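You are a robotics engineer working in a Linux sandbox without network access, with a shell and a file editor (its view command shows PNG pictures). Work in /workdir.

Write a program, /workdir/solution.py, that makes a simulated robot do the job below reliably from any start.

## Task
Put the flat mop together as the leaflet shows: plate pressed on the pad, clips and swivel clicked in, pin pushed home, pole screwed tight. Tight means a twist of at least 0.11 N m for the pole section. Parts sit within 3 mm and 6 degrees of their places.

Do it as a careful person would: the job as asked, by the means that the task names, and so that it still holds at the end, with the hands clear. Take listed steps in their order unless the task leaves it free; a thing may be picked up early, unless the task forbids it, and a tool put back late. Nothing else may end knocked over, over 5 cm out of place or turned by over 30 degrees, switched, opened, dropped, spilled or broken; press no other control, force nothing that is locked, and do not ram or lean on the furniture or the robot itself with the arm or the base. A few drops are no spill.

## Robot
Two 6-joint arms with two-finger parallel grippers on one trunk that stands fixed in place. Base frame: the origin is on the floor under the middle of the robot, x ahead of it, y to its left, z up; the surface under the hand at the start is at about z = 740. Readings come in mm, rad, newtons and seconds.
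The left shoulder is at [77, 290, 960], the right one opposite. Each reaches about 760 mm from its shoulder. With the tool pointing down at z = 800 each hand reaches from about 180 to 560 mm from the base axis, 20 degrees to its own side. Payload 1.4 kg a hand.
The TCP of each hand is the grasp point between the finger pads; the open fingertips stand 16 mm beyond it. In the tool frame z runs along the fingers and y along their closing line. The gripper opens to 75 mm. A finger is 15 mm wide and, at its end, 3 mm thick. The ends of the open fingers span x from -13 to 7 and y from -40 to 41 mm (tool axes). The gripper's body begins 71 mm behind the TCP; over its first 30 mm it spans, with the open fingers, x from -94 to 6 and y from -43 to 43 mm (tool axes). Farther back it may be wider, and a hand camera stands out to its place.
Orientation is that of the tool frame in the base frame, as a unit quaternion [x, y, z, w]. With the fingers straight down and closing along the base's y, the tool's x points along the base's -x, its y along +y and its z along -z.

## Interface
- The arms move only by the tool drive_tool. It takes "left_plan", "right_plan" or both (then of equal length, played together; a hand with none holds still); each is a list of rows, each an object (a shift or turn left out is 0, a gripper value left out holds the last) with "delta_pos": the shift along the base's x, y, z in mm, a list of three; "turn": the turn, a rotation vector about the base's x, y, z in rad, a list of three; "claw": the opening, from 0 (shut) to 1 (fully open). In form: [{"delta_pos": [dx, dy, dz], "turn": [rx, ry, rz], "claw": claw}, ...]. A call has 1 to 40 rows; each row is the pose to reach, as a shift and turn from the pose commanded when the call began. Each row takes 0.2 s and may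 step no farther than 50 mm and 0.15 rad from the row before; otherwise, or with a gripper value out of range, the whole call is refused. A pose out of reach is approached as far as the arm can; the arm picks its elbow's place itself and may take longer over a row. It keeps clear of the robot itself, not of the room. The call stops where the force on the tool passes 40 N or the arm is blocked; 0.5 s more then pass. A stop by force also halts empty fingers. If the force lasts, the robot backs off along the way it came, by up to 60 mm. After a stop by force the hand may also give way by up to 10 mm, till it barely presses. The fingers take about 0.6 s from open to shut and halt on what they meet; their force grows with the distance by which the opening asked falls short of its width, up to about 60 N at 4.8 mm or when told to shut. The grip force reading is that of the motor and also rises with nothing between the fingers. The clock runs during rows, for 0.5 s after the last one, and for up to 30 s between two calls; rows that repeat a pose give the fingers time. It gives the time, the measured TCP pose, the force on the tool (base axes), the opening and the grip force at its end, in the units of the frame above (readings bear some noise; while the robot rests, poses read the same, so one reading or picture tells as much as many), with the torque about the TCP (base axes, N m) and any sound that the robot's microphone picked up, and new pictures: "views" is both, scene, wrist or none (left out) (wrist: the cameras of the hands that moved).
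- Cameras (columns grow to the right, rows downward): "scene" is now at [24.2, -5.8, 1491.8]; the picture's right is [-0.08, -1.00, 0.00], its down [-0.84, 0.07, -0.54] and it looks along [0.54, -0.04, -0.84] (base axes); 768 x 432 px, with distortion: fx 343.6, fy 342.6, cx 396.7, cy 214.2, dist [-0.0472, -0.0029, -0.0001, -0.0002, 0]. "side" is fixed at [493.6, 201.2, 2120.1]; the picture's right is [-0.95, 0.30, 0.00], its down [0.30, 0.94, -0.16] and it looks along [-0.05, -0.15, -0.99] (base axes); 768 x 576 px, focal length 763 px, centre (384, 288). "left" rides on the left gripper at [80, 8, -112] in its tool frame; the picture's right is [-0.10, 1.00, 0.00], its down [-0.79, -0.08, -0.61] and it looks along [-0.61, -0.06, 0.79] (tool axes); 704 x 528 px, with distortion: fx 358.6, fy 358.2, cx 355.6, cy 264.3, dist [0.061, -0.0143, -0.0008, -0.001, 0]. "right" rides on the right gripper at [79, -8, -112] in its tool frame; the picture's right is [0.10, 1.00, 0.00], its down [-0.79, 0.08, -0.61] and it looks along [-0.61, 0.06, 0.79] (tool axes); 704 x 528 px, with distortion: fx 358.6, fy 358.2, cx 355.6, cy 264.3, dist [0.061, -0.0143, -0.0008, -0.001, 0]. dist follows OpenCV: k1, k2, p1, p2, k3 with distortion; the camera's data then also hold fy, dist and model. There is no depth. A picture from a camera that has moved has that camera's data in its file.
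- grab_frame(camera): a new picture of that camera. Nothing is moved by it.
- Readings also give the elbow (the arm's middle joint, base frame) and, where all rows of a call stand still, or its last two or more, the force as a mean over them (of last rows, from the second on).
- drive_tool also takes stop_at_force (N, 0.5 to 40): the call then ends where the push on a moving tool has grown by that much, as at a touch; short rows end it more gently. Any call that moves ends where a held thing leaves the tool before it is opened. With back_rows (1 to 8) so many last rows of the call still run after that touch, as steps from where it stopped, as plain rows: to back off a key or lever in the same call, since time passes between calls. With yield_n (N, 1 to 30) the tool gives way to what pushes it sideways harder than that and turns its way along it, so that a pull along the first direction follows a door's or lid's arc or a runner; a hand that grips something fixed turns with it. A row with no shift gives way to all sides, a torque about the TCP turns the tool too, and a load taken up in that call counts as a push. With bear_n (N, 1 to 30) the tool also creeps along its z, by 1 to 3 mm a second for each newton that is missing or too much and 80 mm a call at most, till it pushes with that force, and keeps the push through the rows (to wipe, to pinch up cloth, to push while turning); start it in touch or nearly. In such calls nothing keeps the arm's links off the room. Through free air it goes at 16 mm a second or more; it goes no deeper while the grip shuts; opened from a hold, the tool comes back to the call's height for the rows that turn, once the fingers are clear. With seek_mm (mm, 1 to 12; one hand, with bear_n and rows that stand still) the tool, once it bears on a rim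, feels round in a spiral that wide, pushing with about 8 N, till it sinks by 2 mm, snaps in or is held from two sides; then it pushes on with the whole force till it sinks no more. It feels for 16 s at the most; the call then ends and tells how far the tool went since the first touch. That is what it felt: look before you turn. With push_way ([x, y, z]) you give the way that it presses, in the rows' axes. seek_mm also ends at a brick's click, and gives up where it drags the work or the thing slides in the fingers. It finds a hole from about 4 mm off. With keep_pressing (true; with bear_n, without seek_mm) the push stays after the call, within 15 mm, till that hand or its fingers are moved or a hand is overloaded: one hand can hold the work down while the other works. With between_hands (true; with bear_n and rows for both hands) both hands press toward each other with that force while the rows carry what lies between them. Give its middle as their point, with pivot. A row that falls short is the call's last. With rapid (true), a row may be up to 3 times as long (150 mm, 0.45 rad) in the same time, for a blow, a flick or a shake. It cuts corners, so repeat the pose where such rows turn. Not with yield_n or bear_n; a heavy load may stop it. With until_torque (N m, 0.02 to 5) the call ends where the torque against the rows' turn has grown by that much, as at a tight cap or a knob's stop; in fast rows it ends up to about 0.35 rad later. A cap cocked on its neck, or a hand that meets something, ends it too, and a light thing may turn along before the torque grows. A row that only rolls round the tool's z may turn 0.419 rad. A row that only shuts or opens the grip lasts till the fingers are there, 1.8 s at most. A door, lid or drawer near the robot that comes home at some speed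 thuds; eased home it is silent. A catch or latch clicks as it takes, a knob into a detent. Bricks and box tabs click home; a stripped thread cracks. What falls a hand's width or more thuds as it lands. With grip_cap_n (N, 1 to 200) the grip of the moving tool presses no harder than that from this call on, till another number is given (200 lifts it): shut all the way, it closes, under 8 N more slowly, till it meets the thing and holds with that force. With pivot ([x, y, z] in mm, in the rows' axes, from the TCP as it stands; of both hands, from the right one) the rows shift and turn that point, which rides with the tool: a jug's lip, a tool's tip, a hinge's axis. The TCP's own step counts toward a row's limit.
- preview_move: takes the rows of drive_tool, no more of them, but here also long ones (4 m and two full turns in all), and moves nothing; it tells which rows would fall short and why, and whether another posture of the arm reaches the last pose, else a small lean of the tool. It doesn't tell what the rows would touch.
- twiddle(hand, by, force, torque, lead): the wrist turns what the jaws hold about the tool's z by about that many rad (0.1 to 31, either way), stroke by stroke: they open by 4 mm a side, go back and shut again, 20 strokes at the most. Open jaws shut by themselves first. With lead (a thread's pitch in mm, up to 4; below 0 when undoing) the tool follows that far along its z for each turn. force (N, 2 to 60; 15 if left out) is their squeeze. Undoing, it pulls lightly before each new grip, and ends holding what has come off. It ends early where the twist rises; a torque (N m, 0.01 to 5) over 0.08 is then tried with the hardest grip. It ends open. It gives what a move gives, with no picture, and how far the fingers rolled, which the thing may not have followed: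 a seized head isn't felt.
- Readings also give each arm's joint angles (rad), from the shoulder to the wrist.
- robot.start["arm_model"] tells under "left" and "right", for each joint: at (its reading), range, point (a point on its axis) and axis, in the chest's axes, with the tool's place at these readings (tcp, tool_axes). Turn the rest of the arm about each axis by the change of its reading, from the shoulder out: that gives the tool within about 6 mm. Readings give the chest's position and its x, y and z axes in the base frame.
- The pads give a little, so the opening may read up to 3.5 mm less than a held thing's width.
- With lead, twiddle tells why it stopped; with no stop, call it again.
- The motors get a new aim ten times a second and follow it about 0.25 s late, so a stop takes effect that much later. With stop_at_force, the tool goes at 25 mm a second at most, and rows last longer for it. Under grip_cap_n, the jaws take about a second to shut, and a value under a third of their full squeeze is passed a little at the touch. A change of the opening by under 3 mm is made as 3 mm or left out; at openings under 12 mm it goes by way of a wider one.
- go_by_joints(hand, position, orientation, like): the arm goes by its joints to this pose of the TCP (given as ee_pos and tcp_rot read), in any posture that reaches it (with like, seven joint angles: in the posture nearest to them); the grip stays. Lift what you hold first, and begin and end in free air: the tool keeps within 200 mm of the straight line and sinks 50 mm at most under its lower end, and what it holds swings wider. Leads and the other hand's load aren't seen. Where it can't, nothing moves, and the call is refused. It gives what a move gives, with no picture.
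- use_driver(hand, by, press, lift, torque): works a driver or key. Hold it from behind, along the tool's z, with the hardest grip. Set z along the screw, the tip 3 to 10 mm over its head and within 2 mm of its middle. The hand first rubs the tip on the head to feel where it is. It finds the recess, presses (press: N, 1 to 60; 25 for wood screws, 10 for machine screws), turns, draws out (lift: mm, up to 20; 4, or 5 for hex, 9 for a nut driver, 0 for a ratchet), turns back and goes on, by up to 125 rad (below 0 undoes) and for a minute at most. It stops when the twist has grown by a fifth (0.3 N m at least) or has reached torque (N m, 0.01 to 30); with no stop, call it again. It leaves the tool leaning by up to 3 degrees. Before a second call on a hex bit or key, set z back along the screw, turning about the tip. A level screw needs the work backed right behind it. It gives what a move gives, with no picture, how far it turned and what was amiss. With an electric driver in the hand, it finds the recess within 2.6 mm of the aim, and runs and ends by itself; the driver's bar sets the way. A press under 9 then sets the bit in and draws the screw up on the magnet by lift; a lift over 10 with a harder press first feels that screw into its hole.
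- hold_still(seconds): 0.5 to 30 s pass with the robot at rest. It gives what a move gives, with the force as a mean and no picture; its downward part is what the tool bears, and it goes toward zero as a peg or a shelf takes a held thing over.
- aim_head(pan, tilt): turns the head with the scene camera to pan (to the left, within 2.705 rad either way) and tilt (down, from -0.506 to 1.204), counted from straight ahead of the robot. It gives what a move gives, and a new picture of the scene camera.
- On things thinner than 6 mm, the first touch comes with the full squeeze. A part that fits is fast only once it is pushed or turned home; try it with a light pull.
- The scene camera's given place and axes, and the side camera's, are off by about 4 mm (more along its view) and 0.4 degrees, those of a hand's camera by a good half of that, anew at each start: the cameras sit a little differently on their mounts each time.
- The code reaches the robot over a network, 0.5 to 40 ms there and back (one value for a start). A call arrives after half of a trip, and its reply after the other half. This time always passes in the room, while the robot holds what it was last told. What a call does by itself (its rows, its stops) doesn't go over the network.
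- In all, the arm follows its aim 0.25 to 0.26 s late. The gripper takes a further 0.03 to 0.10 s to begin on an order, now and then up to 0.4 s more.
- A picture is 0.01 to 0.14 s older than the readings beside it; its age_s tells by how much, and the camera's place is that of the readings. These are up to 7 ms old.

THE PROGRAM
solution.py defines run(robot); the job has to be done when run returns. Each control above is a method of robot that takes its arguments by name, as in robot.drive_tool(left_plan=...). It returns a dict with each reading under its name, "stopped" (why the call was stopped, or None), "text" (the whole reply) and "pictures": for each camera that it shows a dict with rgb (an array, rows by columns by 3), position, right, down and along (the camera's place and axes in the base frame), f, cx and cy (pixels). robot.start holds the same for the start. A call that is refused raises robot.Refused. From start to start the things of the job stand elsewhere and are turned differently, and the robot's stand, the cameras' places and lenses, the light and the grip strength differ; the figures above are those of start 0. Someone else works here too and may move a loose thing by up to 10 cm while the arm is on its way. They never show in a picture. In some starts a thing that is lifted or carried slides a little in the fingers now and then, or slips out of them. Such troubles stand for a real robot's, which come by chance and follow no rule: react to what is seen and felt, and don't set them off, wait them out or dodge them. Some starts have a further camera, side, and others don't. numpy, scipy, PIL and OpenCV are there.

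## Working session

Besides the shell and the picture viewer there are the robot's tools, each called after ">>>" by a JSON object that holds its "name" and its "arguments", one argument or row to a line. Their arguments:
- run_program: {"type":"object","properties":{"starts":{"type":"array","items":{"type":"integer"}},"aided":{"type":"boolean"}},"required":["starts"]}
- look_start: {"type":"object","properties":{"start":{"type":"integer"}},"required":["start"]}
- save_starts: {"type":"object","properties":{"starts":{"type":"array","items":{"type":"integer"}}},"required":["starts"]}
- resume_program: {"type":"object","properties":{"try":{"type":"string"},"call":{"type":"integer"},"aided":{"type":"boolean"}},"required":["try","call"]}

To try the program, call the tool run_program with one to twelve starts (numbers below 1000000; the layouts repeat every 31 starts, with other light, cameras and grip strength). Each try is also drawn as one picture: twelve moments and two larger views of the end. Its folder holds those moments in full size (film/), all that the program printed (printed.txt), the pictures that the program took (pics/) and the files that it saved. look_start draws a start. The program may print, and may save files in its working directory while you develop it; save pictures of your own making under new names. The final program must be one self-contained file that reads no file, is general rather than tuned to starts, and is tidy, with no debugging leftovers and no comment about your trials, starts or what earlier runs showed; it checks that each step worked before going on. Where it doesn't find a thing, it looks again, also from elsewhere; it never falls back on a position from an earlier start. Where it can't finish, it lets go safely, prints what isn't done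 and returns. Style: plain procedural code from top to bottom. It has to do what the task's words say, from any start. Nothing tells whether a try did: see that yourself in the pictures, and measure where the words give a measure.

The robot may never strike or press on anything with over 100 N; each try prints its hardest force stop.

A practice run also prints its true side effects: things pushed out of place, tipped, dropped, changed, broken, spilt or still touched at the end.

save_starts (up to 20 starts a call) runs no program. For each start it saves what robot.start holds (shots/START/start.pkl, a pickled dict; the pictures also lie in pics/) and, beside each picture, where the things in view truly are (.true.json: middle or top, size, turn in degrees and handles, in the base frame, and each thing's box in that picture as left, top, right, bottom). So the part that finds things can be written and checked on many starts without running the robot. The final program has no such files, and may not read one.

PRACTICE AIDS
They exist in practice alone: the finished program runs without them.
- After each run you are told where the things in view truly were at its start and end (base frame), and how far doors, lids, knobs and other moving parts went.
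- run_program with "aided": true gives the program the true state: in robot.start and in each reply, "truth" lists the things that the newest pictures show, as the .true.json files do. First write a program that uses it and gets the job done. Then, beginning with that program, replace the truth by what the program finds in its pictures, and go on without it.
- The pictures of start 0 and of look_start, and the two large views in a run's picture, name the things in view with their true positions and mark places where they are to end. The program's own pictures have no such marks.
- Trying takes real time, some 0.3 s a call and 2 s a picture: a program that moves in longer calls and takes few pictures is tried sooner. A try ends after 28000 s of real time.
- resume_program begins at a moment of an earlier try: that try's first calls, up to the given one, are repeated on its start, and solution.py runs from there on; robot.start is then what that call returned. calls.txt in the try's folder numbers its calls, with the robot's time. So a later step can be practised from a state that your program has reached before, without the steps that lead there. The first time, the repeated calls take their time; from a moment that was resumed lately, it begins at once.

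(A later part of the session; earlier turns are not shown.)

```bash
cd /workdir; cat src/i_handle.py src/f_see.py
```

```text
# ---------------------------------------------------------------- taking, carrying and setting down


def grip_prior(hand, name):
    """How surely a held thing sits where it is thought to: it turns about the fingertips."""
    lever = np.eye(6)
    lever[:3, 3:] = -skew(apply(tool(hand), 7 * UP) - S["at"][name][:3, 3]) * (name != "plate")
    return lever.T @ belief((1.5, 0.7, 1.5), (3, 3, 3) if name in ("socket", "pole") else (1.2, 3, 1.2), tool(hand)[:3, :3]) @ lever


def held_body(hand):
    name = S["load"][hand][0]
    return body(mop_pieces() if name == "plate" else [(form_of(name), np.eye(4))], S["at"][name], grip_prior(hand, name))


def note_grip(hand, T):
    S["load"][hand] = (S["load"][hand][0], inv(tool(hand)) @ T)
    put(S["load"][hand][0], T)


def holds(hand):
    return -5 < S["opening"][hand] - S["width"][hand] < 2.5


def check_grip(hand):
    if not holds(hand):
        raise Trouble(f"the {hand} hand doesn't hold the {kind_of(S['load'][hand][0])}")


def look_at_load(hand, view):
    name, held = S["load"][hand][0], held_body(hand)
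    others = surroundings(name, *(S["seat"] if name == "plate" else ()))
    result = fit([view], [held], others, (14, 10, 7, 5, 3, 2, 2))[0]
    for _ in range(8):
        if result["score"] < 0.55:
            start = nudged(held["T"], S["rng"].multivariate_normal(np.zeros(6), 8 * np.linalg.inv(held["prior"])))
            again = fit([view], [dict(held, prior=held["prior"] / 16, start=start)], others, (20, 14, 10, 7, 5, 3, 2, 2))[0]
            result = again if again["score"] > result["score"] + 0.08 else result
    note('load', name, round(result['score'], 2), round(result['count']), D(twist(inv(tool(hand)) @ result['T'], S['load'][hand][1])))
    if result["score"] < 0.3:
        raise Trouble(f"the {kind_of(name)} doesn't sit well in the fingers")
    note_grip(hand, result["T"])


def approach(hand, name, G, opening):
    """Bring the open fingers to a pose on a thing, looking at it on the way. Tells whether it lay as it had seemed to."""
    T, bias = S["at"][name] @ G, np.zeros(6)
    travel(hand, posture(hand, shifted(T, -STANDOFF * T[:3, 2])), opening)
    for standoff in (16.0, 0.0):
        result = spot(hand_view(hand), name)
        d = twist(result["T"] @ G, T) if result else np.full(6, np.inf)
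        if np.linalg.norm(d[:3]) > 14 or np.linalg.norm(d[3:]) > 0.2:
            S["seen"].discard(name)
            slide(hand, shifted(T, -STANDOFF * T[:3, 2]))
            return False
        put(name, result["T"])
        T = result["T"] @ G
        lowest = apply(T, [(x, y * (opening - SPARE) / 2, 15) for x in (-4.6, 6.6) for y in (-1, 1)])[:, 2].min()
        T = shifted(T, UP * max(0, floor_under(name, result["T"]) + 2.5 - lowest))
        bias += come_in(hand, shifted(T, -standoff * T[:3, 2]), T[:3, 2], 0, bias) / (1.3 if standoff else 2.0)
    if miss(hand, T) > 2.0:
        come_in(hand, T, T[:3, 2], 0, bias)
    note('at grasp', D(twist(tool(hand), T)))
    return True


def take(hand, name, grasp):
    """Pick a part up. Tells whether it lay as it had seemed to."""
    G, width = (GRASPS[kind_of(name)][key][grasp] for key in ("T", "width"))
    if not approach(hand, name, G, open_for(width)):
        return False
    set_grip(hand, 0.0)
    grip = inv(tool(hand)) @ S["at"][name]
    grip[1, 3] -= (grip @ G)[1, 3]
    S["load"][hand], S["width"][hand] = (name, grip), width
    S["seen"].discard(name)
    check_grip(hand)
    slide(hand, shifted(tool(hand), UP * (36 if name == "pole" else 22)), free=False)
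    check_grip(hand)
    look_at_load(hand, hand_view(hand))
    return True


def tool_for(hand, place):
    return place @ inv(S["load"][hand][1])


def carry(hand, place):
    """Bring the held part to a place in the air, and see whether it still sits in the fingers as it did."""
    for _ in range(2):
        travel(hand, posture(hand, tool_for(hand, place)))
        check_grip(hand)
        look_at_load(hand, hand_view(hand))
        if miss(hand, tool_for(hand, place)) < 10:
            break


def let_go(hand):
    """Open the fingers without dragging the part and back the hand off."""
    load, S["load"][hand] = S["load"][hand], None
    if load and load[0] == "plate":
        settle_mop(5, 2)
    set_grip(hand, min(75.0, S["opening"][hand] + 18))
    T = tool(hand)
    slide(hand, shifted(T, -STANDOFF * T[:3, 2]))


def settle_mop(mm=3.0, degrees=0.7):
    put("plate", level(S["at"]["plate"], plate_height()))
    plate_may_have_moved(mm, degrees)


def set_down(hand, place):
    name = S["load"][hand][0]
    carry(hand, shifted(place, 22 * UP))
    come_in(hand, tool_for(hand, place), -UP, 3.0)
    note('set down', name, D(twist(S['at'][name], place)))
    let_go(hand)
    put(name, resting(name, place[:3, :3], apply(S["at"][name], middle_of(name))) if name != "plate" else S["at"][name])
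    S["seen"].add(name)
    if not spot(hand_view(hand), name):
        S["upset"].add(name)
        S["seen"].discard(name)


def fetch(name, goals, depth=STANDOFF):
    """Take a part so that it can go to one of its goals, setting it down to take it anew if need be."""
    for _ in range(8):
        if name not in S["seen"]:
            inspect(name)
        hand, grasp, place, last = plan(name, goals(), depth)
        note('plan', name, hand, 'final' if last else 'relay', GRASPS[kind_of(name)]['width'][grasp], 'tilts', np.degrees([tool_tilts(name, S['at'][name])[grasp], tool_tilts(name, place)[grasp]]), place[:3, 3])
        if take(hand, name, grasp):
            if last:
                return hand, place
            set_down(hand, place)
    raise Trouble(f"no good grasp on the {kind_of(name)}")


def move_aside(name):
    inspect(name)
    here, good = pick_costs(name)
    cost, hand, grasp, place = cheapest(here, by_relay(name, {}, [np.eye(3)], good))
    if not np.isfinite(cost):
        cost, hand, grasp, place = cheapest(here, by_relay(name, {}, rests_of(name), good))
    if not np.isfinite(cost) or not take(hand, name, grasp):
        raise Trouble(f"the {kind_of(name)} can't be moved aside")
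    set_down(hand, place)


def put_away(hand):
    """Lay down what a hand holds at a free place: the pole on its side, other things turned as they are."""
    name, T = S["load"][hand][0], S["at"][S["load"][hand][0]]
    R = T[:3, :3] if name != "plate" else spin(2, heading(T))
    if name == "pole":
        up = unit(np.cross(T[:3, 2], tool(hand)[:3, 1]))
        R = frame(-up * np.sign(up @ tool(hand)[:3, 2]), T[:3, 2]).T @ R
    if name == "plate":
        places = np.array([pose(spin(2, a) @ R, (x, y, plate_height())) for x in range(240, 600, 20) for y in range(-300, 301, 30) for a in (-0.3, 0, 0.3)])
        cost = mop_room_cost(places, ("plate",)) + np.linalg.norm(places[:, :3, 3] - T[:3, 3], axis=1) / 100
        places = places[np.argsort(cost)[:np.isfinite(cost).sum()]]
    else:
        places = [resting(name, spin(2, a) @ R, point) for point, _ in free_spots(name) for a in sorted(np.arange(-3, 3.2, 0.4), key=abs)]
    for place in places:
        q, ok = joints_for(hand, tool_for(hand, shifted(place, np.outer((2, 30), UP))), 0.1)
        if (ok.all() and clearance(hand, q, open_for(S["width"][hand]), skip=(name,), alone=True).min() > 0
                and clearance(hand, q, 0.0, S["load"][hand], floor=TABLE - 30, alone=True).min() > 8
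                and table_margin(apply(place, corners_of(name))).min() > (40 if name == "pole" else 0)):
            travel(hand, q[1])
            break
    else:
        place = resting(name, T[:3, :3], apply(T, middle_of(name)))
    slide(hand, tool_for(hand, place), 4.0, free=False)
    let_go(hand)


def back_off(hand):
    """Get a hand out of the work after a trouble; what it has lost or can't use is left to be found anew."""
    if parked(hand):
        return
    press((hand, tool(hand), 0 * UP), ramp=8)
    if S["load"][hand]:
        name = S["load"][hand][0]
        S["upset"].add(name)
        if holds(hand):
            slide(hand, shifted(tool(hand), 32 * UP), free=False)
            put_away(hand)
        S["load"][hand] = None
        if name == "plate":
            settle_mop(30, 10)
        else:
            put(name, resting(name, rest_like(name, S["at"][name]), apply(S["at"][name], middle_of(name))))
    set_grip(hand, min(75.0, S["opening"][hand] + 18 * (S["opening"][hand] > 3)), grip_cap_n=200)
    T = tool(hand)
    for way in (-T[:3, 2], UP):
        if straight(hand, T, shifted(T, 40 * way)) is not None:
            return slide(hand, shifted(T, 40 * way), free=False)


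# ---------------------------------------------------------------- looking

TAN = np.array([138.0, 130.0, 105.0])
TALL = ("leaflet", "pole", "socket", "holder")


def polygons(view, point_sets):
    return [cv2.convexHull(project(view, points).astype(np.float32))[:, 0] for points in point_sets
            if ((points - view["T"][:3, 3]) @ view["T"][:3, 2]).max() > 20]


def paint(size, outlines, grow=0):
    image = np.zeros(size, np.uint8)
    for outline in outlines:
        cv2.fillConvexPoly(image, np.round(outline * 8).astype(np.int32), 1, cv2.LINE_8, 3)
    return cv2.dilate(image, np.ones((2 * grow + 1,) * 2, np.uint8)) > 0


def silhouette(view, names, grow):
    sets = [apply(S["at"][name], s["points"]) for name in names if name in S["at"] for s in form_of(name)["solids"]]
    return paint(view["free"].shape, polygons(view, sets), grow)


def hide_robot(view, camera):
    """Mark what the robot's own parts cover in a view."""
    for hand in HANDS:
        sets = [apply(tool(hand), piece) for piece in gripper_pieces(hand, S["opening"][hand])]
        view["free"][paint(view["free"].shape, polygons(view, sets), 3 if hand == camera else 6)] = 0
        if hand != camera:
            centres, radii = (a[0][40:] if a.ndim > 1 else a[40:] for a in arm_balls(hand, S["q"][hand][None], hand_balls(hand, 75)))
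            depth = (centres - view["T"][:3, 3]) @ view["T"][:3, 2]
            for uv, radius, z in zip(project(view, centres), radii, depth):
                if z > 40:
                    cv2.circle(view["free"], (round(uv[0]), round(uv[1])), round((radius + 4) * view["f"][0] / z), 0, -1)
    if camera == "scene":
        rim_ = samples((162, -432, 862), (162, 432, 862), 50)
        outline = np.round(project(view, np.vstack([rim_, (-60, 432, 862), (-60, -432, 862)]))).astype(np.int32)
        cv2.fillPoly(view["free"], [outline], 0)


def balance(view, camera):
    """Take the camera's colour cast and brightness out, by the table's colour, and sort the pixels by colour."""
    h, w = view["free"].shape
    grid = np.mgrid[4:w:8, 4:h:8].reshape(2, -1).T
    bare = (view["free"] > 0) & ~silhouette(view, S["at"], 4)
    grid = grid[bare[grid[:, 1], grid[:, 0]] & (table_margin(on_level(view, grid, TABLE)) > 20)]
    L = np.log(view["rgb"][grid[:, 1], grid[:, 0]] + 1)
    gain = S["gain"].get(camera, np.ones(3))
    for width in (0.09,) if camera in S["gain"] else (0.16, 0.07):
        d = L + np.log(gain / TAN)
        tan = (np.abs(d - d[:, 1:2]).max(1) < width) & (d[:, 1] > -1)
        if tan.sum() > 60:
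            gain = S["gain"][camera] = gain / np.exp(np.median(d[tan], axis=0))
    view["rgb"] *= gain.astype(np.float32)
    L = np.log((cv2.GaussianBlur(view["rgb"], (0, 0), 0.6 if camera == "scene" else 1.0) + 4) / (TAN + 4))
    red, blue, light = L[..., 0] - L[..., 1], L[..., 2] - L[..., 1], L[..., 1]
    pale = (blue > 0.13) & (red > -0.33) & (red < 0.1)
    view["is"] = {"teal": (red <= -0.33) & (blue > 0.1), "red": red > 0.38, "wood": (red > 0.09) & (blue < -0.07),
                  "grey": pale & (light < 0.12) & (light > -1.1), "white": pale & (light > -0.05),
                  "table": (np.abs(red) < 0.08) & (np.abs(blue) < 0.06) & (light > -0.5)}
    bright = cv2.findContours(((blue > 0.08) & (light > 0.28)).astype(np.uint8), cv2.RETR_EXTERNAL, cv2.CHAIN_APPROX_SIMPLE)[0]
    view["is"]["paper"] = cv2.drawContours(np.zeros((h, w), np.uint8), bright, -1, 1, -1) > 0
    view["light"] = light
    return view


def head_view():
    view = make_view(call("grab_frame", camera="scene")["pictures"]["scene"])
    hide_robot(view, "scene")
    return dict(balance(view, "scene"), reach=5)


def hand_view(hand):
    picture = call("grab_frame", camera=hand)["pictures"][hand]
    view = dict(make_view(picture), T=tool(hand) @ S["mount"][hand], hand=hand)
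    hide_robot(view, hand)
    return balance(view, hand)


def find_table(view):
    """The table's top as a rectangle, from the pixels of its colour."""
    count, labels, stats, _ = cv2.connectedComponentsWithStats(
        cv2.morphologyEx((view["is"]["table"] & (view["free"] > 0)).astype(np.uint8), cv2.MORPH_OPEN, np.ones((9, 9))))
    if count < 2:
        raise Trouble("the table isn't in sight")
    points = on_level(view, np.argwhere(labels == 1 + stats[1:, 4].argmax())[:, ::-1], TABLE)
    centre, size, angle = cv2.minAreaRect(points[:, :2].astype(np.float32))
    S["table"] = pose(spin(2, math.radians(angle)), (*centre, TABLE)), np.array(size) / 2


def support_at(point, name):
    """The height of what a thing would rest on here."""
    tops = [TABLE]
    for other, half, top in (("pad", (175, 57), PAD_TOP), ("plate", (165, 47), PLATE_TOP)):
        if other in S["at"] and name not in (other, "pad", "leaflet", "holder") and not holder_of(other):
            if (np.abs(apply(inv(S["at"][other]), point)[:2]) < half).all():
                tops.append(S["at"][other][2, 3] + top)
    return max(tops)


def resting(name, R, point):
    """The pose of a thing that rests, turned like this, with its middle over a point."""
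    upright_pole = name == "pole" and R[2, 2] > 0.9
    height = (TABLE + 12 if upright_pole else support_at(point, name)) + foot_of(name, R)
    return pose(R, np.r_[(point - R @ middle_of(name))[:2], height])


def surroundings(*names):
    return [(form_of(name), T) for name, T in S["at"].items() if name not in names]


def own_pixels(view, name, apart=()):
    """The pixels that have a thing's colour and aren't explained by other things, and those that can't tell."""
    form, known = form_of(name), [other for other in S["at"] if other != name and other not in apart]
    own = view["is"][form["colour"]].copy()
    alike = [other for other in known if form_of(other)["colour"] == form["colour"] or other in ("leaflet", "pole")]
    grow = 3 if "hand" not in view else 7
    unknown = (view["free"] == 0) | (own & silhouette(view, alike, grow)) | silhouette(view, set(known) & set(TALL), 0)
    if form["colour"] in ("grey", "teal"):
        edging = silhouette(view, [other for other in known if other in ("pad", "plate", "socket")], grow)
        dark = view["light"] < np.median(view["light"][edging]) - 0.4 if edging.any() else own
        solid = cv2.morphologyEx(own.astype(np.uint8), cv2.MORPH_OPEN, np.ones((2 * grow - 1,) * 2)) > 0
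        own &= ~edging | (solid & dark if form["colour"] == "grey" else solid)
    return own & ~unknown, unknown


def overlap(view, name, T, own, unknown):
    """How well a thing's silhouette and the pixels of its colour round it cover each other (0 to 1)."""
    outlines = polygons(view, [apply(T, s["points"]) for s in form_of(name)["painted"]])
    inside, around = (paint(own.shape, outlines, grow) & ~unknown for grow in (0, 15))
    return (inside & own).sum() / max(1, (inside | (around & own)).sum())


def candidates(view, name, near=None, within=150.0, rests=None, apart=()):
    """Poses at which a thing's silhouette matches the pixels of its colour, the best first, with their scores."""
    form, (own, unknown) = form_of(name), own_pixels(view, name, apart)
    count, labels, stats, centres = cv2.connectedComponentsWithStats(own.astype(np.uint8))
    anchor = form["painted"][0]["points"].mean(0) if name in ("pole", "leaflet") else middle_of(name)
    found = []
    for k in 1 + np.argsort(-stats[1:, 4])[:14]:
        for order, rest in enumerate(rests or rests_of(name)):
            half_turn = abs(rest[2, 2]) > 0.99 and name not in ("pin", "leaflet")
            yaws = np.arange(0, math.pi if half_turn else 2 * math.pi, math.radians(7.5 if name in ("plate", "pad", "pole") else 15))
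            yaws = np.radians(np.arange(-130, -49, 5)) if name == "leaflet" else yaws[:1] if name == "pole" and half_turn else yaws
            for yaw in yaws:
                match = match_silhouette(view, name, spin(2, yaw) @ rest, anchor, centres[k], stats[k, 4], own, unknown, near, within)
                if match is None:
                    break
                found.append((match[0] - 0.03 * order, match[1], k))
    return sorted(found, key=lambda f: -f[0])


def match_silhouette(view, name, R, anchor, pixel, area, own, unknown, near, within):
    T = resting(name, R, on_level(view, [pixel], TABLE + 15)[0])
    for _ in range(2):
        spot = apply(T, anchor)
        T = resting(name, R, apply(T, middle_of(name)) + on_level(view, [pixel], spot[2])[0] - spot)
    middle = apply(T, middle_of(name))
    if table_margin(middle) < -40 or (near is not None and np.linalg.norm((middle - near)[:2]) > within):
        return None
    outlines = polygons(view, [apply(T, s["points"]) for s in form_of(name)["painted"]])
    size = sum(cv2.contourArea(outline) for outline in outlines)
    if not outlines or not 0.1 * size < area < 12 * size:
        return None
    scale = min(1.0, 26 / math.sqrt(size))
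    rim_, slack = 3, max(4, round(0.5 * math.sqrt(size) * scale))
    low = np.floor(np.vstack(outlines).min(0) * scale) - rim_ - 1
    width, height = (np.ceil(np.vstack(outlines).max(0) * scale) + rim_ + 2 - low).astype(int)
    shapes = [(outline * scale - low) * 3 + 1 for outline in outlines]
    inside, around = (cv2.resize(paint((3 * height, 3 * width), shapes, grow).astype(np.float32), (width, height),
                                 interpolation=cv2.INTER_AREA) for grow in (0, 3 * rim_))
    M = np.array([[scale, 0, slack - low[0]], [0, scale, slack - low[1]]])
    hits, blind = (cv2.warpAffine(mask.view(np.uint8), M, (width + 2 * slack, height + 2 * slack), flags=cv2.INTER_NEAREST,
                                  borderValue=border).astype(np.float32) for mask, border in ((own, 0), (unknown, 1)))
    score = (cv2.matchTemplate(hits, 3 * inside - around, cv2.TM_CCORR) + 1.3 * cv2.matchTemplate(blind, inside, cv2.TM_CCORR)) / inside.sum() - 1
    _, best, _, where = cv2.minMaxLoc(score)
    spot = apply(T, anchor)
    moved = on_level(view, project(view, spot[None]) + (np.array(where) - slack) / scale, spot[2])[0]
    return best, resting(name, R, middle + moved - spot)


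def search(view, name, near=None, within=150.0, rests=None, apart=()):
    """Find a thing in a view: the best few silhouettes are fitted to the edges, and the best fit is given."""
    close, best = "hand" in view, None
    found = candidates(view, name, near, within, rests, apart)
    for match, T, _ in [f for f in found[:6 if close else 3] if f[0] > max(0.05, found[0][0] - 0.25)]:
        for lean in (0.8, 15) if close and kind_of(name) in ("socket", "clip", "fork", "pin") else (0.8,) if close else (0.2,):
            prior = belief((12, 12, max(lean / 2, 2 if close else 1)), (lean, lean, 12))
            reaches = (14, 10, 7, 5, 3, 2, 2) if close else (5, 4, 3, 2, 2)
            result = fit_one(view, form_of(name), T, prior, surroundings(name, *apart), reaches)
            result.update(match=match, merit=result["score"] + (0.4 if close else 1.5) * match - 0.1 * (lean > 1))
            if best is None or result["merit"] > best["merit"]:
                best = result
            if result["score"] > 0.75:
                break
    return best


def survey(view, names):
    """Find these things in a view of the head's camera, the big ones first. Gives how well each was matched."""
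    before, matches = {name: S["at"].pop(name) for name in names if name in S["at"]}, {}
    for name in names:
        for rests in ([rest_like(name, before[name]) if name in before else rests_of(name)[0]], None):
            result = search(view, name, rests=rests, apart=S["seat"] if name == "plate" else ())
            if result and result["match"] > (0.55 if rests and kind_of(name) in RESTS else 0.15):
                S["at"][name], matches[name] = result["T"], result["match"]
                break
    S["overview"] = view
    return matches
```

```bash
cd /workdir; cat src/d_vision.py src/b_parts.py
```

```text
# ---------------------------------------------------------------- pictures and edge fitting


def camera_pose(picture):
    U, _, V = np.linalg.svd(np.column_stack([picture["right"], picture["down"], picture["along"]]))
    return pose(U @ V, picture["position"])


def make_view(picture):
    rgb = picture["rgb"].astype(np.float32)
    return {"rgb": rgb, "T": camera_pose(picture), "f": np.array([picture["f"], picture.get("fy", picture["f"])]),
            "c": np.array([picture["cx"], picture["cy"]]), "dist": np.array(picture.get("dist", np.zeros(5)), float),
            "free": np.ones(rgb.shape[:2], np.uint8)}


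def project(view, points):
    X = apply(inv(view["T"]), points)
    z = np.maximum(X[:, 2], 1.0)
    x, y = np.clip(X[:, 0] / z, -1.8, 1.8), np.clip(X[:, 1] / z, -1.8, 1.8)
    k1, k2, p1, p2, _ = view["dist"]
    r2 = np.minimum(x * x + y * y, 2.5)
    g = 1 + r2 * (k1 + k2 * r2)
    return np.column_stack([x * g + 2 * p1 * x * y + p2 * (r2 + 2 * x * x),
                            y * g + 2 * p2 * x * y + p1 * (r2 + 2 * y * y)]) * view["f"] + view["c"]


def rays(view, uv):
    K = np.array([[view["f"][0], 0, view["c"][0]], [0, view["f"][1], view["c"][1]], [0, 0, 1]])
    n = cv2.undistortPoints(np.asarray(uv, float).reshape(-1, 1, 2), K, view["dist"])[:, 0]
    return np.column_stack([n, np.ones(len(n))]) @ view["T"][:3, :3].T


def on_level(view, uv, z):
    d = rays(view, uv)
    return view["T"][:3, 3] + d * ((z - view["T"][2, 3]) / np.minimum(d[:, 2], -0.02))[:, None]


def crosses(solids, eye, points, grow, far):
    """Which of the rays from the eye through the points meet a solid before `far` (1 at the point)."""
    hit = np.zeros(len(points), bool)
    for s in solids:
        N = s["planes"][:, :3]
        rate = (points - eye) @ N.T
        rate[np.abs(rate) < 1e-9] = 1e-9
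        t = -(N @ eye + s["planes"][:, 3] - grow) / rate
        enter = np.where(rate < 0, t, 0).max(1)
        hit |= enter < np.minimum(np.where(rate > 0, t, np.inf).min(1), far)
    return hit


def visible_edges(view, form, T, others=()):
    """The edge samples of a shape that a view can show: points, pixels, outward pixel normals, kinds."""
    eye = apply(inv(T), view["T"][:3, 3])
    kind, sight = form["kind"], eye - form["core"]
    sight /= np.linalg.norm(sight, axis=1)[:, None]
    f1, f2 = (sight * form["n1"]).sum(1), (sight * form["n2"]).sum(1)
    out = np.cross(form["tangent"], sight)
    length = np.linalg.norm(out, axis=1)
    out /= np.maximum(length, 1e-6)[:, None]
    flat = kind >= RIM
    way = np.where(flat[:, None], form["n2"], form["n1"] + form["n2"])
    out[(kind != BARREL) & ((out * way).sum(1) < 0)] *= -1
    keep = (length > 0.2) & np.where(flat, f1 > 0.2, (kind == BARREL) | (f1 * f2 < 0))
    if (kind == BORDER).any():
        keep &= (kind == BORDER) == ("hand" in view)
    index = np.flatnonzero(keep)
    P, out = (form["core"] + out * form["radius"][:, None])[index], out[index]
    ok = ~crosses(form["solids"], eye, P, -0.35, 1.0)
    ok &= flat[index] | ~crosses(form["solids"], eye, P + 1.2 * out, 0.0, 9.0)
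    X = apply(T, P)
    for other, U in others:
        back = inv(U)
        ok &= ~crosses(other["solids"], apply(back, view["T"][:3, 3]), apply(back, X), 0.3, 0.99)
        if other["colour"] == form["colour"]:
            ok &= flat[index] | ~crosses(other["painted"], apply(back, view["T"][:3, 3]), apply(back @ T, P + 1.2 * out), 0.0, 9.0)
    uv = project(view, X)
    h, w = view["free"].shape
    ok &= (uv > 4).all(1) & (uv < (w - 5, h - 5)).all(1) & ((X - view["T"][:3, 3]) @ view["T"][:3, 2] > 30)
    ok[ok] = view["free"][uv[ok, 1].round().astype(int), uv[ok, 0].round().astype(int)] > 0
    X, uv, index = X[ok], uv[ok], index[ok]
    t = project(view, X + 0.1 * form["tangent"][index] @ T[:3, :3].T) - uv
    normal = t[:, ::-1] * (1, -1) / np.maximum(np.linalg.norm(t, axis=1), 1e-9)[:, None]
    normal *= np.sign(((project(view, X + 0.1 * out[ok] @ T[:3, :3].T) - uv) * normal).sum(1))[:, None]
    return X, uv, normal, kind[index], index


def tint(rgb):
    """How far a colour leans to blue-green (above 0) or to red (below 0), whatever its brightness."""
    cool = (rgb[..., 1] + rgb[..., 2]) / 2
    return (cool - rgb[..., 0]) / (cool + rgb[..., 0] + 12)


TINTS = {"teal": (0.13, 1.0), "grey": (-0.01, 0.13), "red": (-1.0, -0.28), "white": (-0.02, 0.2), "wood": (-0.35, -0.14),
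         "paper": (-0.05, 0.06), "dark": (-0.1, 0.15)}


def find_edges(view, colour, uv, normal, kind, reach):
    """For each sample the offset of the best edge along its normal (px), and that edge's quality (0 to 1)."""
    s = np.arange(-reach - 3.0, reach + 3.01, 0.5)
    along = normal[:, ::-1] * (1, -1)
    grid = (uv[:, None] + normal[:, None] * s[None, :, None]).astype(np.float32)
    profile = sum(cv2.remap(view["rgb"], grid + (k * along[:, None]).astype(np.float32), None, cv2.INTER_LINEAR,
                            borderMode=cv2.BORDER_REPLICATE) for k in (-1.5, -0.5, 0.5, 1.5)) / 4
    n = len(s)
    inside, outside = profile[:, 1:n - 9], profile[:, 9:n - 1]
    step = profile[:, 3:n - 7] - profile[:, 7:n - 3]
    light = (inside.mean(2) + outside.mean(2)) / 2 + 15
    low, high = TINTS[colour]
    own = tint(inside)
    belongs = np.exp(-(np.maximum(0, np.maximum(low - own, own - high)) / 0.05) ** 2)
    change = own - tint(outside)
    if colour == "teal":
        change = np.maximum(change, 0)
    elif (kind == BORDER).any():
        change, belongs = np.minimum(change, 0), np.exp(-(np.maximum(0, np.maximum(-0.03 - own, own - 0.07)) / 0.04) ** 2)
    hue_step = ((step[..., 1] + step[..., 2]) / 2 - step[..., 0]) / light * np.sign(change)
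    outline = np.maximum(hue_step, 0) * np.clip(np.abs(change) / 0.08, 0, 1)
    if colour == "grey":
        shaded = (inside.mean(2) < 70) & (own > -0.07) & (own < 0.2)
        backdrop = (outside.mean(2) > 160) | (tint(outside) < -0.04) | (tint(outside) > 0.17) | (tint(outside) < 0.02) & (outside.mean(2) > 100)
        outline += 0.2 * np.maximum(-step.mean(2) / light, 0) * (shaded & backdrop)
        belongs = np.maximum(belongs, shaded)
    belongs = belongs * cv2.remap(view["free"], grid[:, 5:n - 5].copy(), None, cv2.INTER_NEAREST)
    response = np.where((kind == RIM)[:, None], np.maximum(step.mean(2) / light * (-1 if colour == "dark" else 1), 0), outline)
    mid = response[:, 1:-1]
    peak = (mid >= response[:, :-2]) & (mid > response[:, 2:])
    at = s[6:n - 6]
    strength = mid * belongs[:, 1:-1] * peak
    best = (np.sqrt(strength) * np.exp(-0.7 * (at / reach) ** 2)).argmax(1)
    rows = np.arange(len(uv))
    a, b, c = (response[rows, best + k] for k in range(3))
    offset = at[best] + 0.25 * np.clip((a - c) / np.minimum(a - 2 * b + c, -1e-6), -1, 1)
    return offset, np.clip((strength[rows, best] - 0.035) / 0.07, 0, 1)


def belief(mm, degrees, R=None):
    """The information matrix for these uncertainties along and about the axes R."""
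    W = np.diag(1 / np.r_[np.ones(3) * mm, np.radians(np.ones(3) * degrees)] ** 2)
    B = np.kron(np.eye(2), np.eye(3) if R is None else R)
    return B @ W @ B.T


def edge_jacobian(view, X, normal, origin):
    C = apply(inv(view["T"]), X)
    g = np.column_stack([normal, -(normal * C[:, :2]).sum(1) / C[:, 2]]) * (view["f"][0] / C[:, 2:])
    g = g @ view["T"][:3, :3].T
    return np.hstack([g, np.cross(X - origin, g)])


def body(pieces, T, prior, start=None):
    """Something to fit: shapes with their poses in a common frame, where that frame is expected and how surely."""
    return {"pieces": pieces, "T": T, "prior": prior, "start": T if start is None else start}


def fit(views, bodies, others=(), reaches=(10, 7, 5, 3, 2, 2)):
    """Fit the poses of some bodies to the edges in some views; a view with a "loose" prior is shifted as well.

    Gives for each body its pose, the share and number of its edge samples that were met, and its covariance.
    """
    origin, count = pose(None, bodies[0]["T"][:3, 3]), len(bodies)
    expected, poses = [b["T"] for b in bodies] + [origin] * len(views), [b["start"] for b in bodies] + [origin] * len(views)
    prior = block_diag(*[b["prior"] for b in bodies], *[view.get("loose", belief(0.01, 0.001)) for view in views])
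    for reach in reaches:
        J, offset, quality, owner = [np.zeros((0, len(prior)))], [np.zeros(0)], [np.zeros(0)], [np.zeros(0)]
        placed = [(k, form, poses[k] @ seat) for k, b in enumerate(bodies) for form, seat in b["pieces"]]
        for j, view in enumerate(views, count):
            view = dict(view, T=poses[j] @ inv(origin) @ view["T"])
            for k, form, T in placed:
                X, uv, normal, kind, _ = visible_edges(view, form, T, list(others) + [p[1:] for p in placed if p[2] is not T])
                if len(X):
                    o, w = find_edges(view, form["colour"], uv, normal, kind, min(reach, view.get("reach", 99)))
                    rows = np.zeros((len(X), len(prior)))
                    rows[:, 6 * k:6 * k + 6] = edge_jacobian(view, X, normal, poses[k][:3, 3])
                    rows[:, 6 * j:6 * j + 6] = -edge_jacobian(view, X, normal, poses[j][:3, 3])
                    J, offset, quality, owner = J + [rows], offset + [o], quality + [w], owner + [np.full(len(X), k)]
        J, offset, quality, owner = np.vstack(J), np.concatenate(offset), np.concatenate(quality), np.concatenate(owner)
        away, d = np.concatenate([twist(T, T0) for T, T0 in zip(poses, expected)]), np.zeros(len(prior))
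        for scale in np.geomspace(0.6 * reach, max(0.5, 0.15 * reach), 5):
            w = quality / (1 + ((offset - J @ d) / scale) ** 2) ** 2 / max(1.0, 0.3 * reach) ** 2
            H = J.T @ (J * w[:, None])
            d = np.linalg.solve(H + prior, J.T @ (w * offset) - prior @ away)
        poses = [nudged(T, d[6 * k:6 * k + 6]) for k, T in enumerate(poses)]
    for view, T in zip(views, poses[count:]):
        view["T"] = T @ inv(origin) @ view["T"] if "loose" in view else view["T"]
    good, C = quality * np.exp(-0.5 * ((offset - J @ d) / 0.8) ** 2), np.linalg.inv(H + prior)
    return [{"T": poses[k], "score": good[owner == k].sum() / max(12, (owner == k).sum()), "count": good[owner == k].sum(),
             "cov": C[6 * k:6 * k + 6, 6 * k:6 * k + 6], "info": H[6 * k:6 * k + 6, 6 * k:6 * k + 6]} for k in range(count)]


def fit_one(view, form, T, prior, others=(), reaches=(10, 7, 5, 3, 2, 2), start=None):
    return fit([view], [body([(form, np.eye(4))], T, prior, start)], others, reaches)[0]


# The parts (mm). Upright parts have their origin in the middle of their foot; the pin has it where its
# shaft, which points along y, leaves the head.
PAD_TOP, PLATE_TOP, BOSS_TOP, SLOT_AT, HOLE_AT, STUB = 9.0, 11.0, 24.0, 135.0, 39.0, 26.0
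FORMS = {
    "pad": shape("white", box((-175, -57.5, 0), (175, 57.5, PAD_TOP), gap=8), rim((0, 0, PAD_TOP), 165, 47.5, False, 3, BORDER)),
    "plate": shape("teal", box((-165, -47.5, 0), (165, 47.5, PLATE_TOP), 0.5, 8, gap=4),
                   ([], [block((-24.3, -20.3, PLATE_TOP), (24.3, 20.3, BOSS_TOP))]),
                   rim((SLOT_AT, 0, PLATE_TOP), 7.5, 22.4, True), rim((-SLOT_AT, 0, PLATE_TOP), 7.5, 22.4, True),
                   rim((0, 0, BOSS_TOP), 17.4, 13.4, True), rim((0, 0, BOSS_TOP), 24.3, 20.3, False)),
    "clip": shape("grey", box((-13, -31, 7.7), (13, 31, 22), 3), box((-7, -22, 0), (7, 22, 9), 0.5)),
    "fork": shape("grey", box((-17, -13, 0), (17, 13, 24), 1.5), box((-17, 6.5, 24), (17, 13, 51), 1),
                  box((-17, -13, 24), (17, -6.5, 51), 1), ring((0, 13, HOLE_AT), EY, 4.3, RIM, 16),
                  ring((0, -13, HOLE_AT), -EY, 4.3, RIM, 16)),
    "socket": shape("teal", box((-13, -6, 0), (13, 6, 28), 0.5), cone(28, 40, 7, 14.5), ring((0, 0, 84), UP, 9.2, RIM, 24),
                    cylinder((0, 0, 40), (0, 0, 84), 14.5, (0, 1), 0.8), ring((0, 6, 14), EY, 4.2, RIM, 16),
                    ring((0, -6, 14), -EY, 4.2, RIM, 16)),
    "pin": shape("red", box((-7.8, -20.8, -7.8), (7.8, 0, 7.8), 2.5), cylinder((0, 0, 0), (0, 29.5, 0), 3.85, (0, 0)),
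                 ring((0, 32, 0), EY, 2.7, OUTLINE, 16, 0.8), ([], [block((-1.6, 29, -1.6), (1.6, 31.7, 1.6))])),
    "pole": shape("teal", cylinder((0, 0, 226), (0, 0, 266), 14), cylinder((0, 0, 0), (0, 0, STUB), 8.8, (1, 0), 2),
                  cylinder((0, 0, STUB), (0, 0, 52), 13.4, (1, 0)), cone(52, 58, 13.4, 11.3),
                  bare=cylinder((0, 0, 58), (0, 0, 226), 10.8)[1]),
    "holder": shape("wood", box((-75, -40, 0), (75, 40, 36), 1, gap=5)),
    "leaflet": shape("paper", (edge((-205, -92, 0), (205, -92, 0), -EY, -UP, 0, OUTLINE, 10),
                               [hull([(x, y, z) for x in (-210, 210) for y, z in ((-92, 0), (-85, 0), (60, 262), (64, 258))])]),
                     bare=[hull([(x, y, z) for x in (-205, 205) for y, z in ((-85, 0), (97, 0), (64, 258))])]),
}

# The ways in which each thing can rest, as turns from upright, the likeliest first.
QUARTER = math.pi / 2
RESTS = {"clip": [np.eye(3), spin(1, 1.03), spin(1, QUARTER), spin(1, math.pi)], "socket": [np.eye(3), spin(0, QUARTER), spin(1, QUARTER)],
         "fork": [spin(0, QUARTER), np.eye(3), spin(1, QUARTER), spin(0, math.pi)], "pole": [np.eye(3), spin(0, QUARTER)],
         "pin": [np.eye(3), spin(0, -0.17), spin(0, QUARTER)]}


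def kind_of(name):
    return name.rstrip("12")


def form_of(name):
    return FORMS[kind_of(name)]


def corners_of(name):
    return np.vstack([s["points"] for s in form_of(name)["solids"]])


def middle_of(name):
    corners = corners_of(name)
    return (corners.min(0) + corners.max(0)) / 2


def twins(name, T):
    """The poses in which a thing looks just as it does in this one."""
    turns = spin(1, np.arange(4) * QUARTER) if name == "pin" else spin(2, np.arange(0, 2 * math.pi, math.pi / (18 if name == "pole" else 1)))
    return T @ pose(turns)


def nearest_twin(name, T, like):
    return max(twins(name, T), key=lambda U: np.trace(U[:3, :3].T @ like[:3, :3]))


def rests_of(name):
    return RESTS.get(kind_of(name), [np.eye(3)])


def rest_like(name, T):
    """The way of resting that is nearest to this pose; the pose's own turn if the thing leans on something."""
    match, R = max((((twins(name, T)[:, 2, :3] @ R[2]).max(), R) for R in rests_of(name)), key=lambda m: m[0])
    return R if match > 0.98 else T[:3, :3]


def foot_of(name, R):
    """How far a thing turned like this reaches below its origin."""
    form = form_of(name)
    outline = form["kind"] == OUTLINE
    return max(-(corners_of(name) @ R[2]).min(), (form["radius"] - form["core"] @ R[2])[outline].max())


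def finger_edges(hand):
    """The outline of the open fingers as the hand's own camera sees it, in the tool frame."""
    edges, to_camera, s0 = [], unit((1, 0, -1)), -SIDE[hand]
    lines = [((6.15, s0 * -23.5, -63.8), (6.15, s0 * -8.5, -63.8), UP, 14), ((6.15, s0 * -2, -66), (6.15, s0 * -2, -72), s0 * EY, 6)]
    for s in (-1, 1):
        tip, neck, root = (6.54, s * 40.24, 14.66), (6.54, s * 44.98, -12.14), (6.54, s * 58.43, -44.43)
        a, b, c, d = ((x, s * 37.5, z) for x, z in ((6.54, 14.66), (-4.48, 14.66), (-16.63, 1.3), (-36.91, -30)))
        lines += [(tip, neck, s * EY, 12), (neck, root, s * EY, 20), (a, b, -s * EY, 5), (b, c, -s * EY, 10),
                  (c, d, -s * EY, 14), ((6.54, s * 38, 14.66), (6.54, s * 39.74, 14.66), UP, 3)]
    for a, b, out, count in lines:
        a, b = np.array(a), np.array(b)
        edges += [np.r_[a + (b - a) * k, unit(b - a), to_camera, out, 0, RIM] for k in np.linspace(0.12, 0.88, count)]
    return shape("dark", (edges, []))


def gripper_pieces(hand, opening):
    """The corners of the convex pieces of a gripper, in the tool frame."""
    sections = ((15, -4.6, 2.8), (1.3, -16.7, 5.2), (-12, -25.5, 7.5), (-47, -48, 22.5), (-57, -55, 25), (-72, -64, 25))
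    pieces, h, s0 = [], opening / 2, -SIDE[hand]
    for s in (-1, 1):
        for part in (sections[:3], sections[2:]):
            pieces.append([(x, s * (h + y), z) for z, far, thick in part for x in (6.6, far) for y in (0, thick)])
    for xs, ys, zs in (((-12, 6.3), (-s0 * (h + 25), s0 * (36 - h)), (-76, -63.5)), ((-94, -10), (-47, 47), (-101, -64)),
                       ((-20, 3), (-47, 47), (-101, -75))):
        pieces.append([(x, y, z) for x in xs for y in ys for z in zs])
    return [np.array(p, float) for p in pieces]
```

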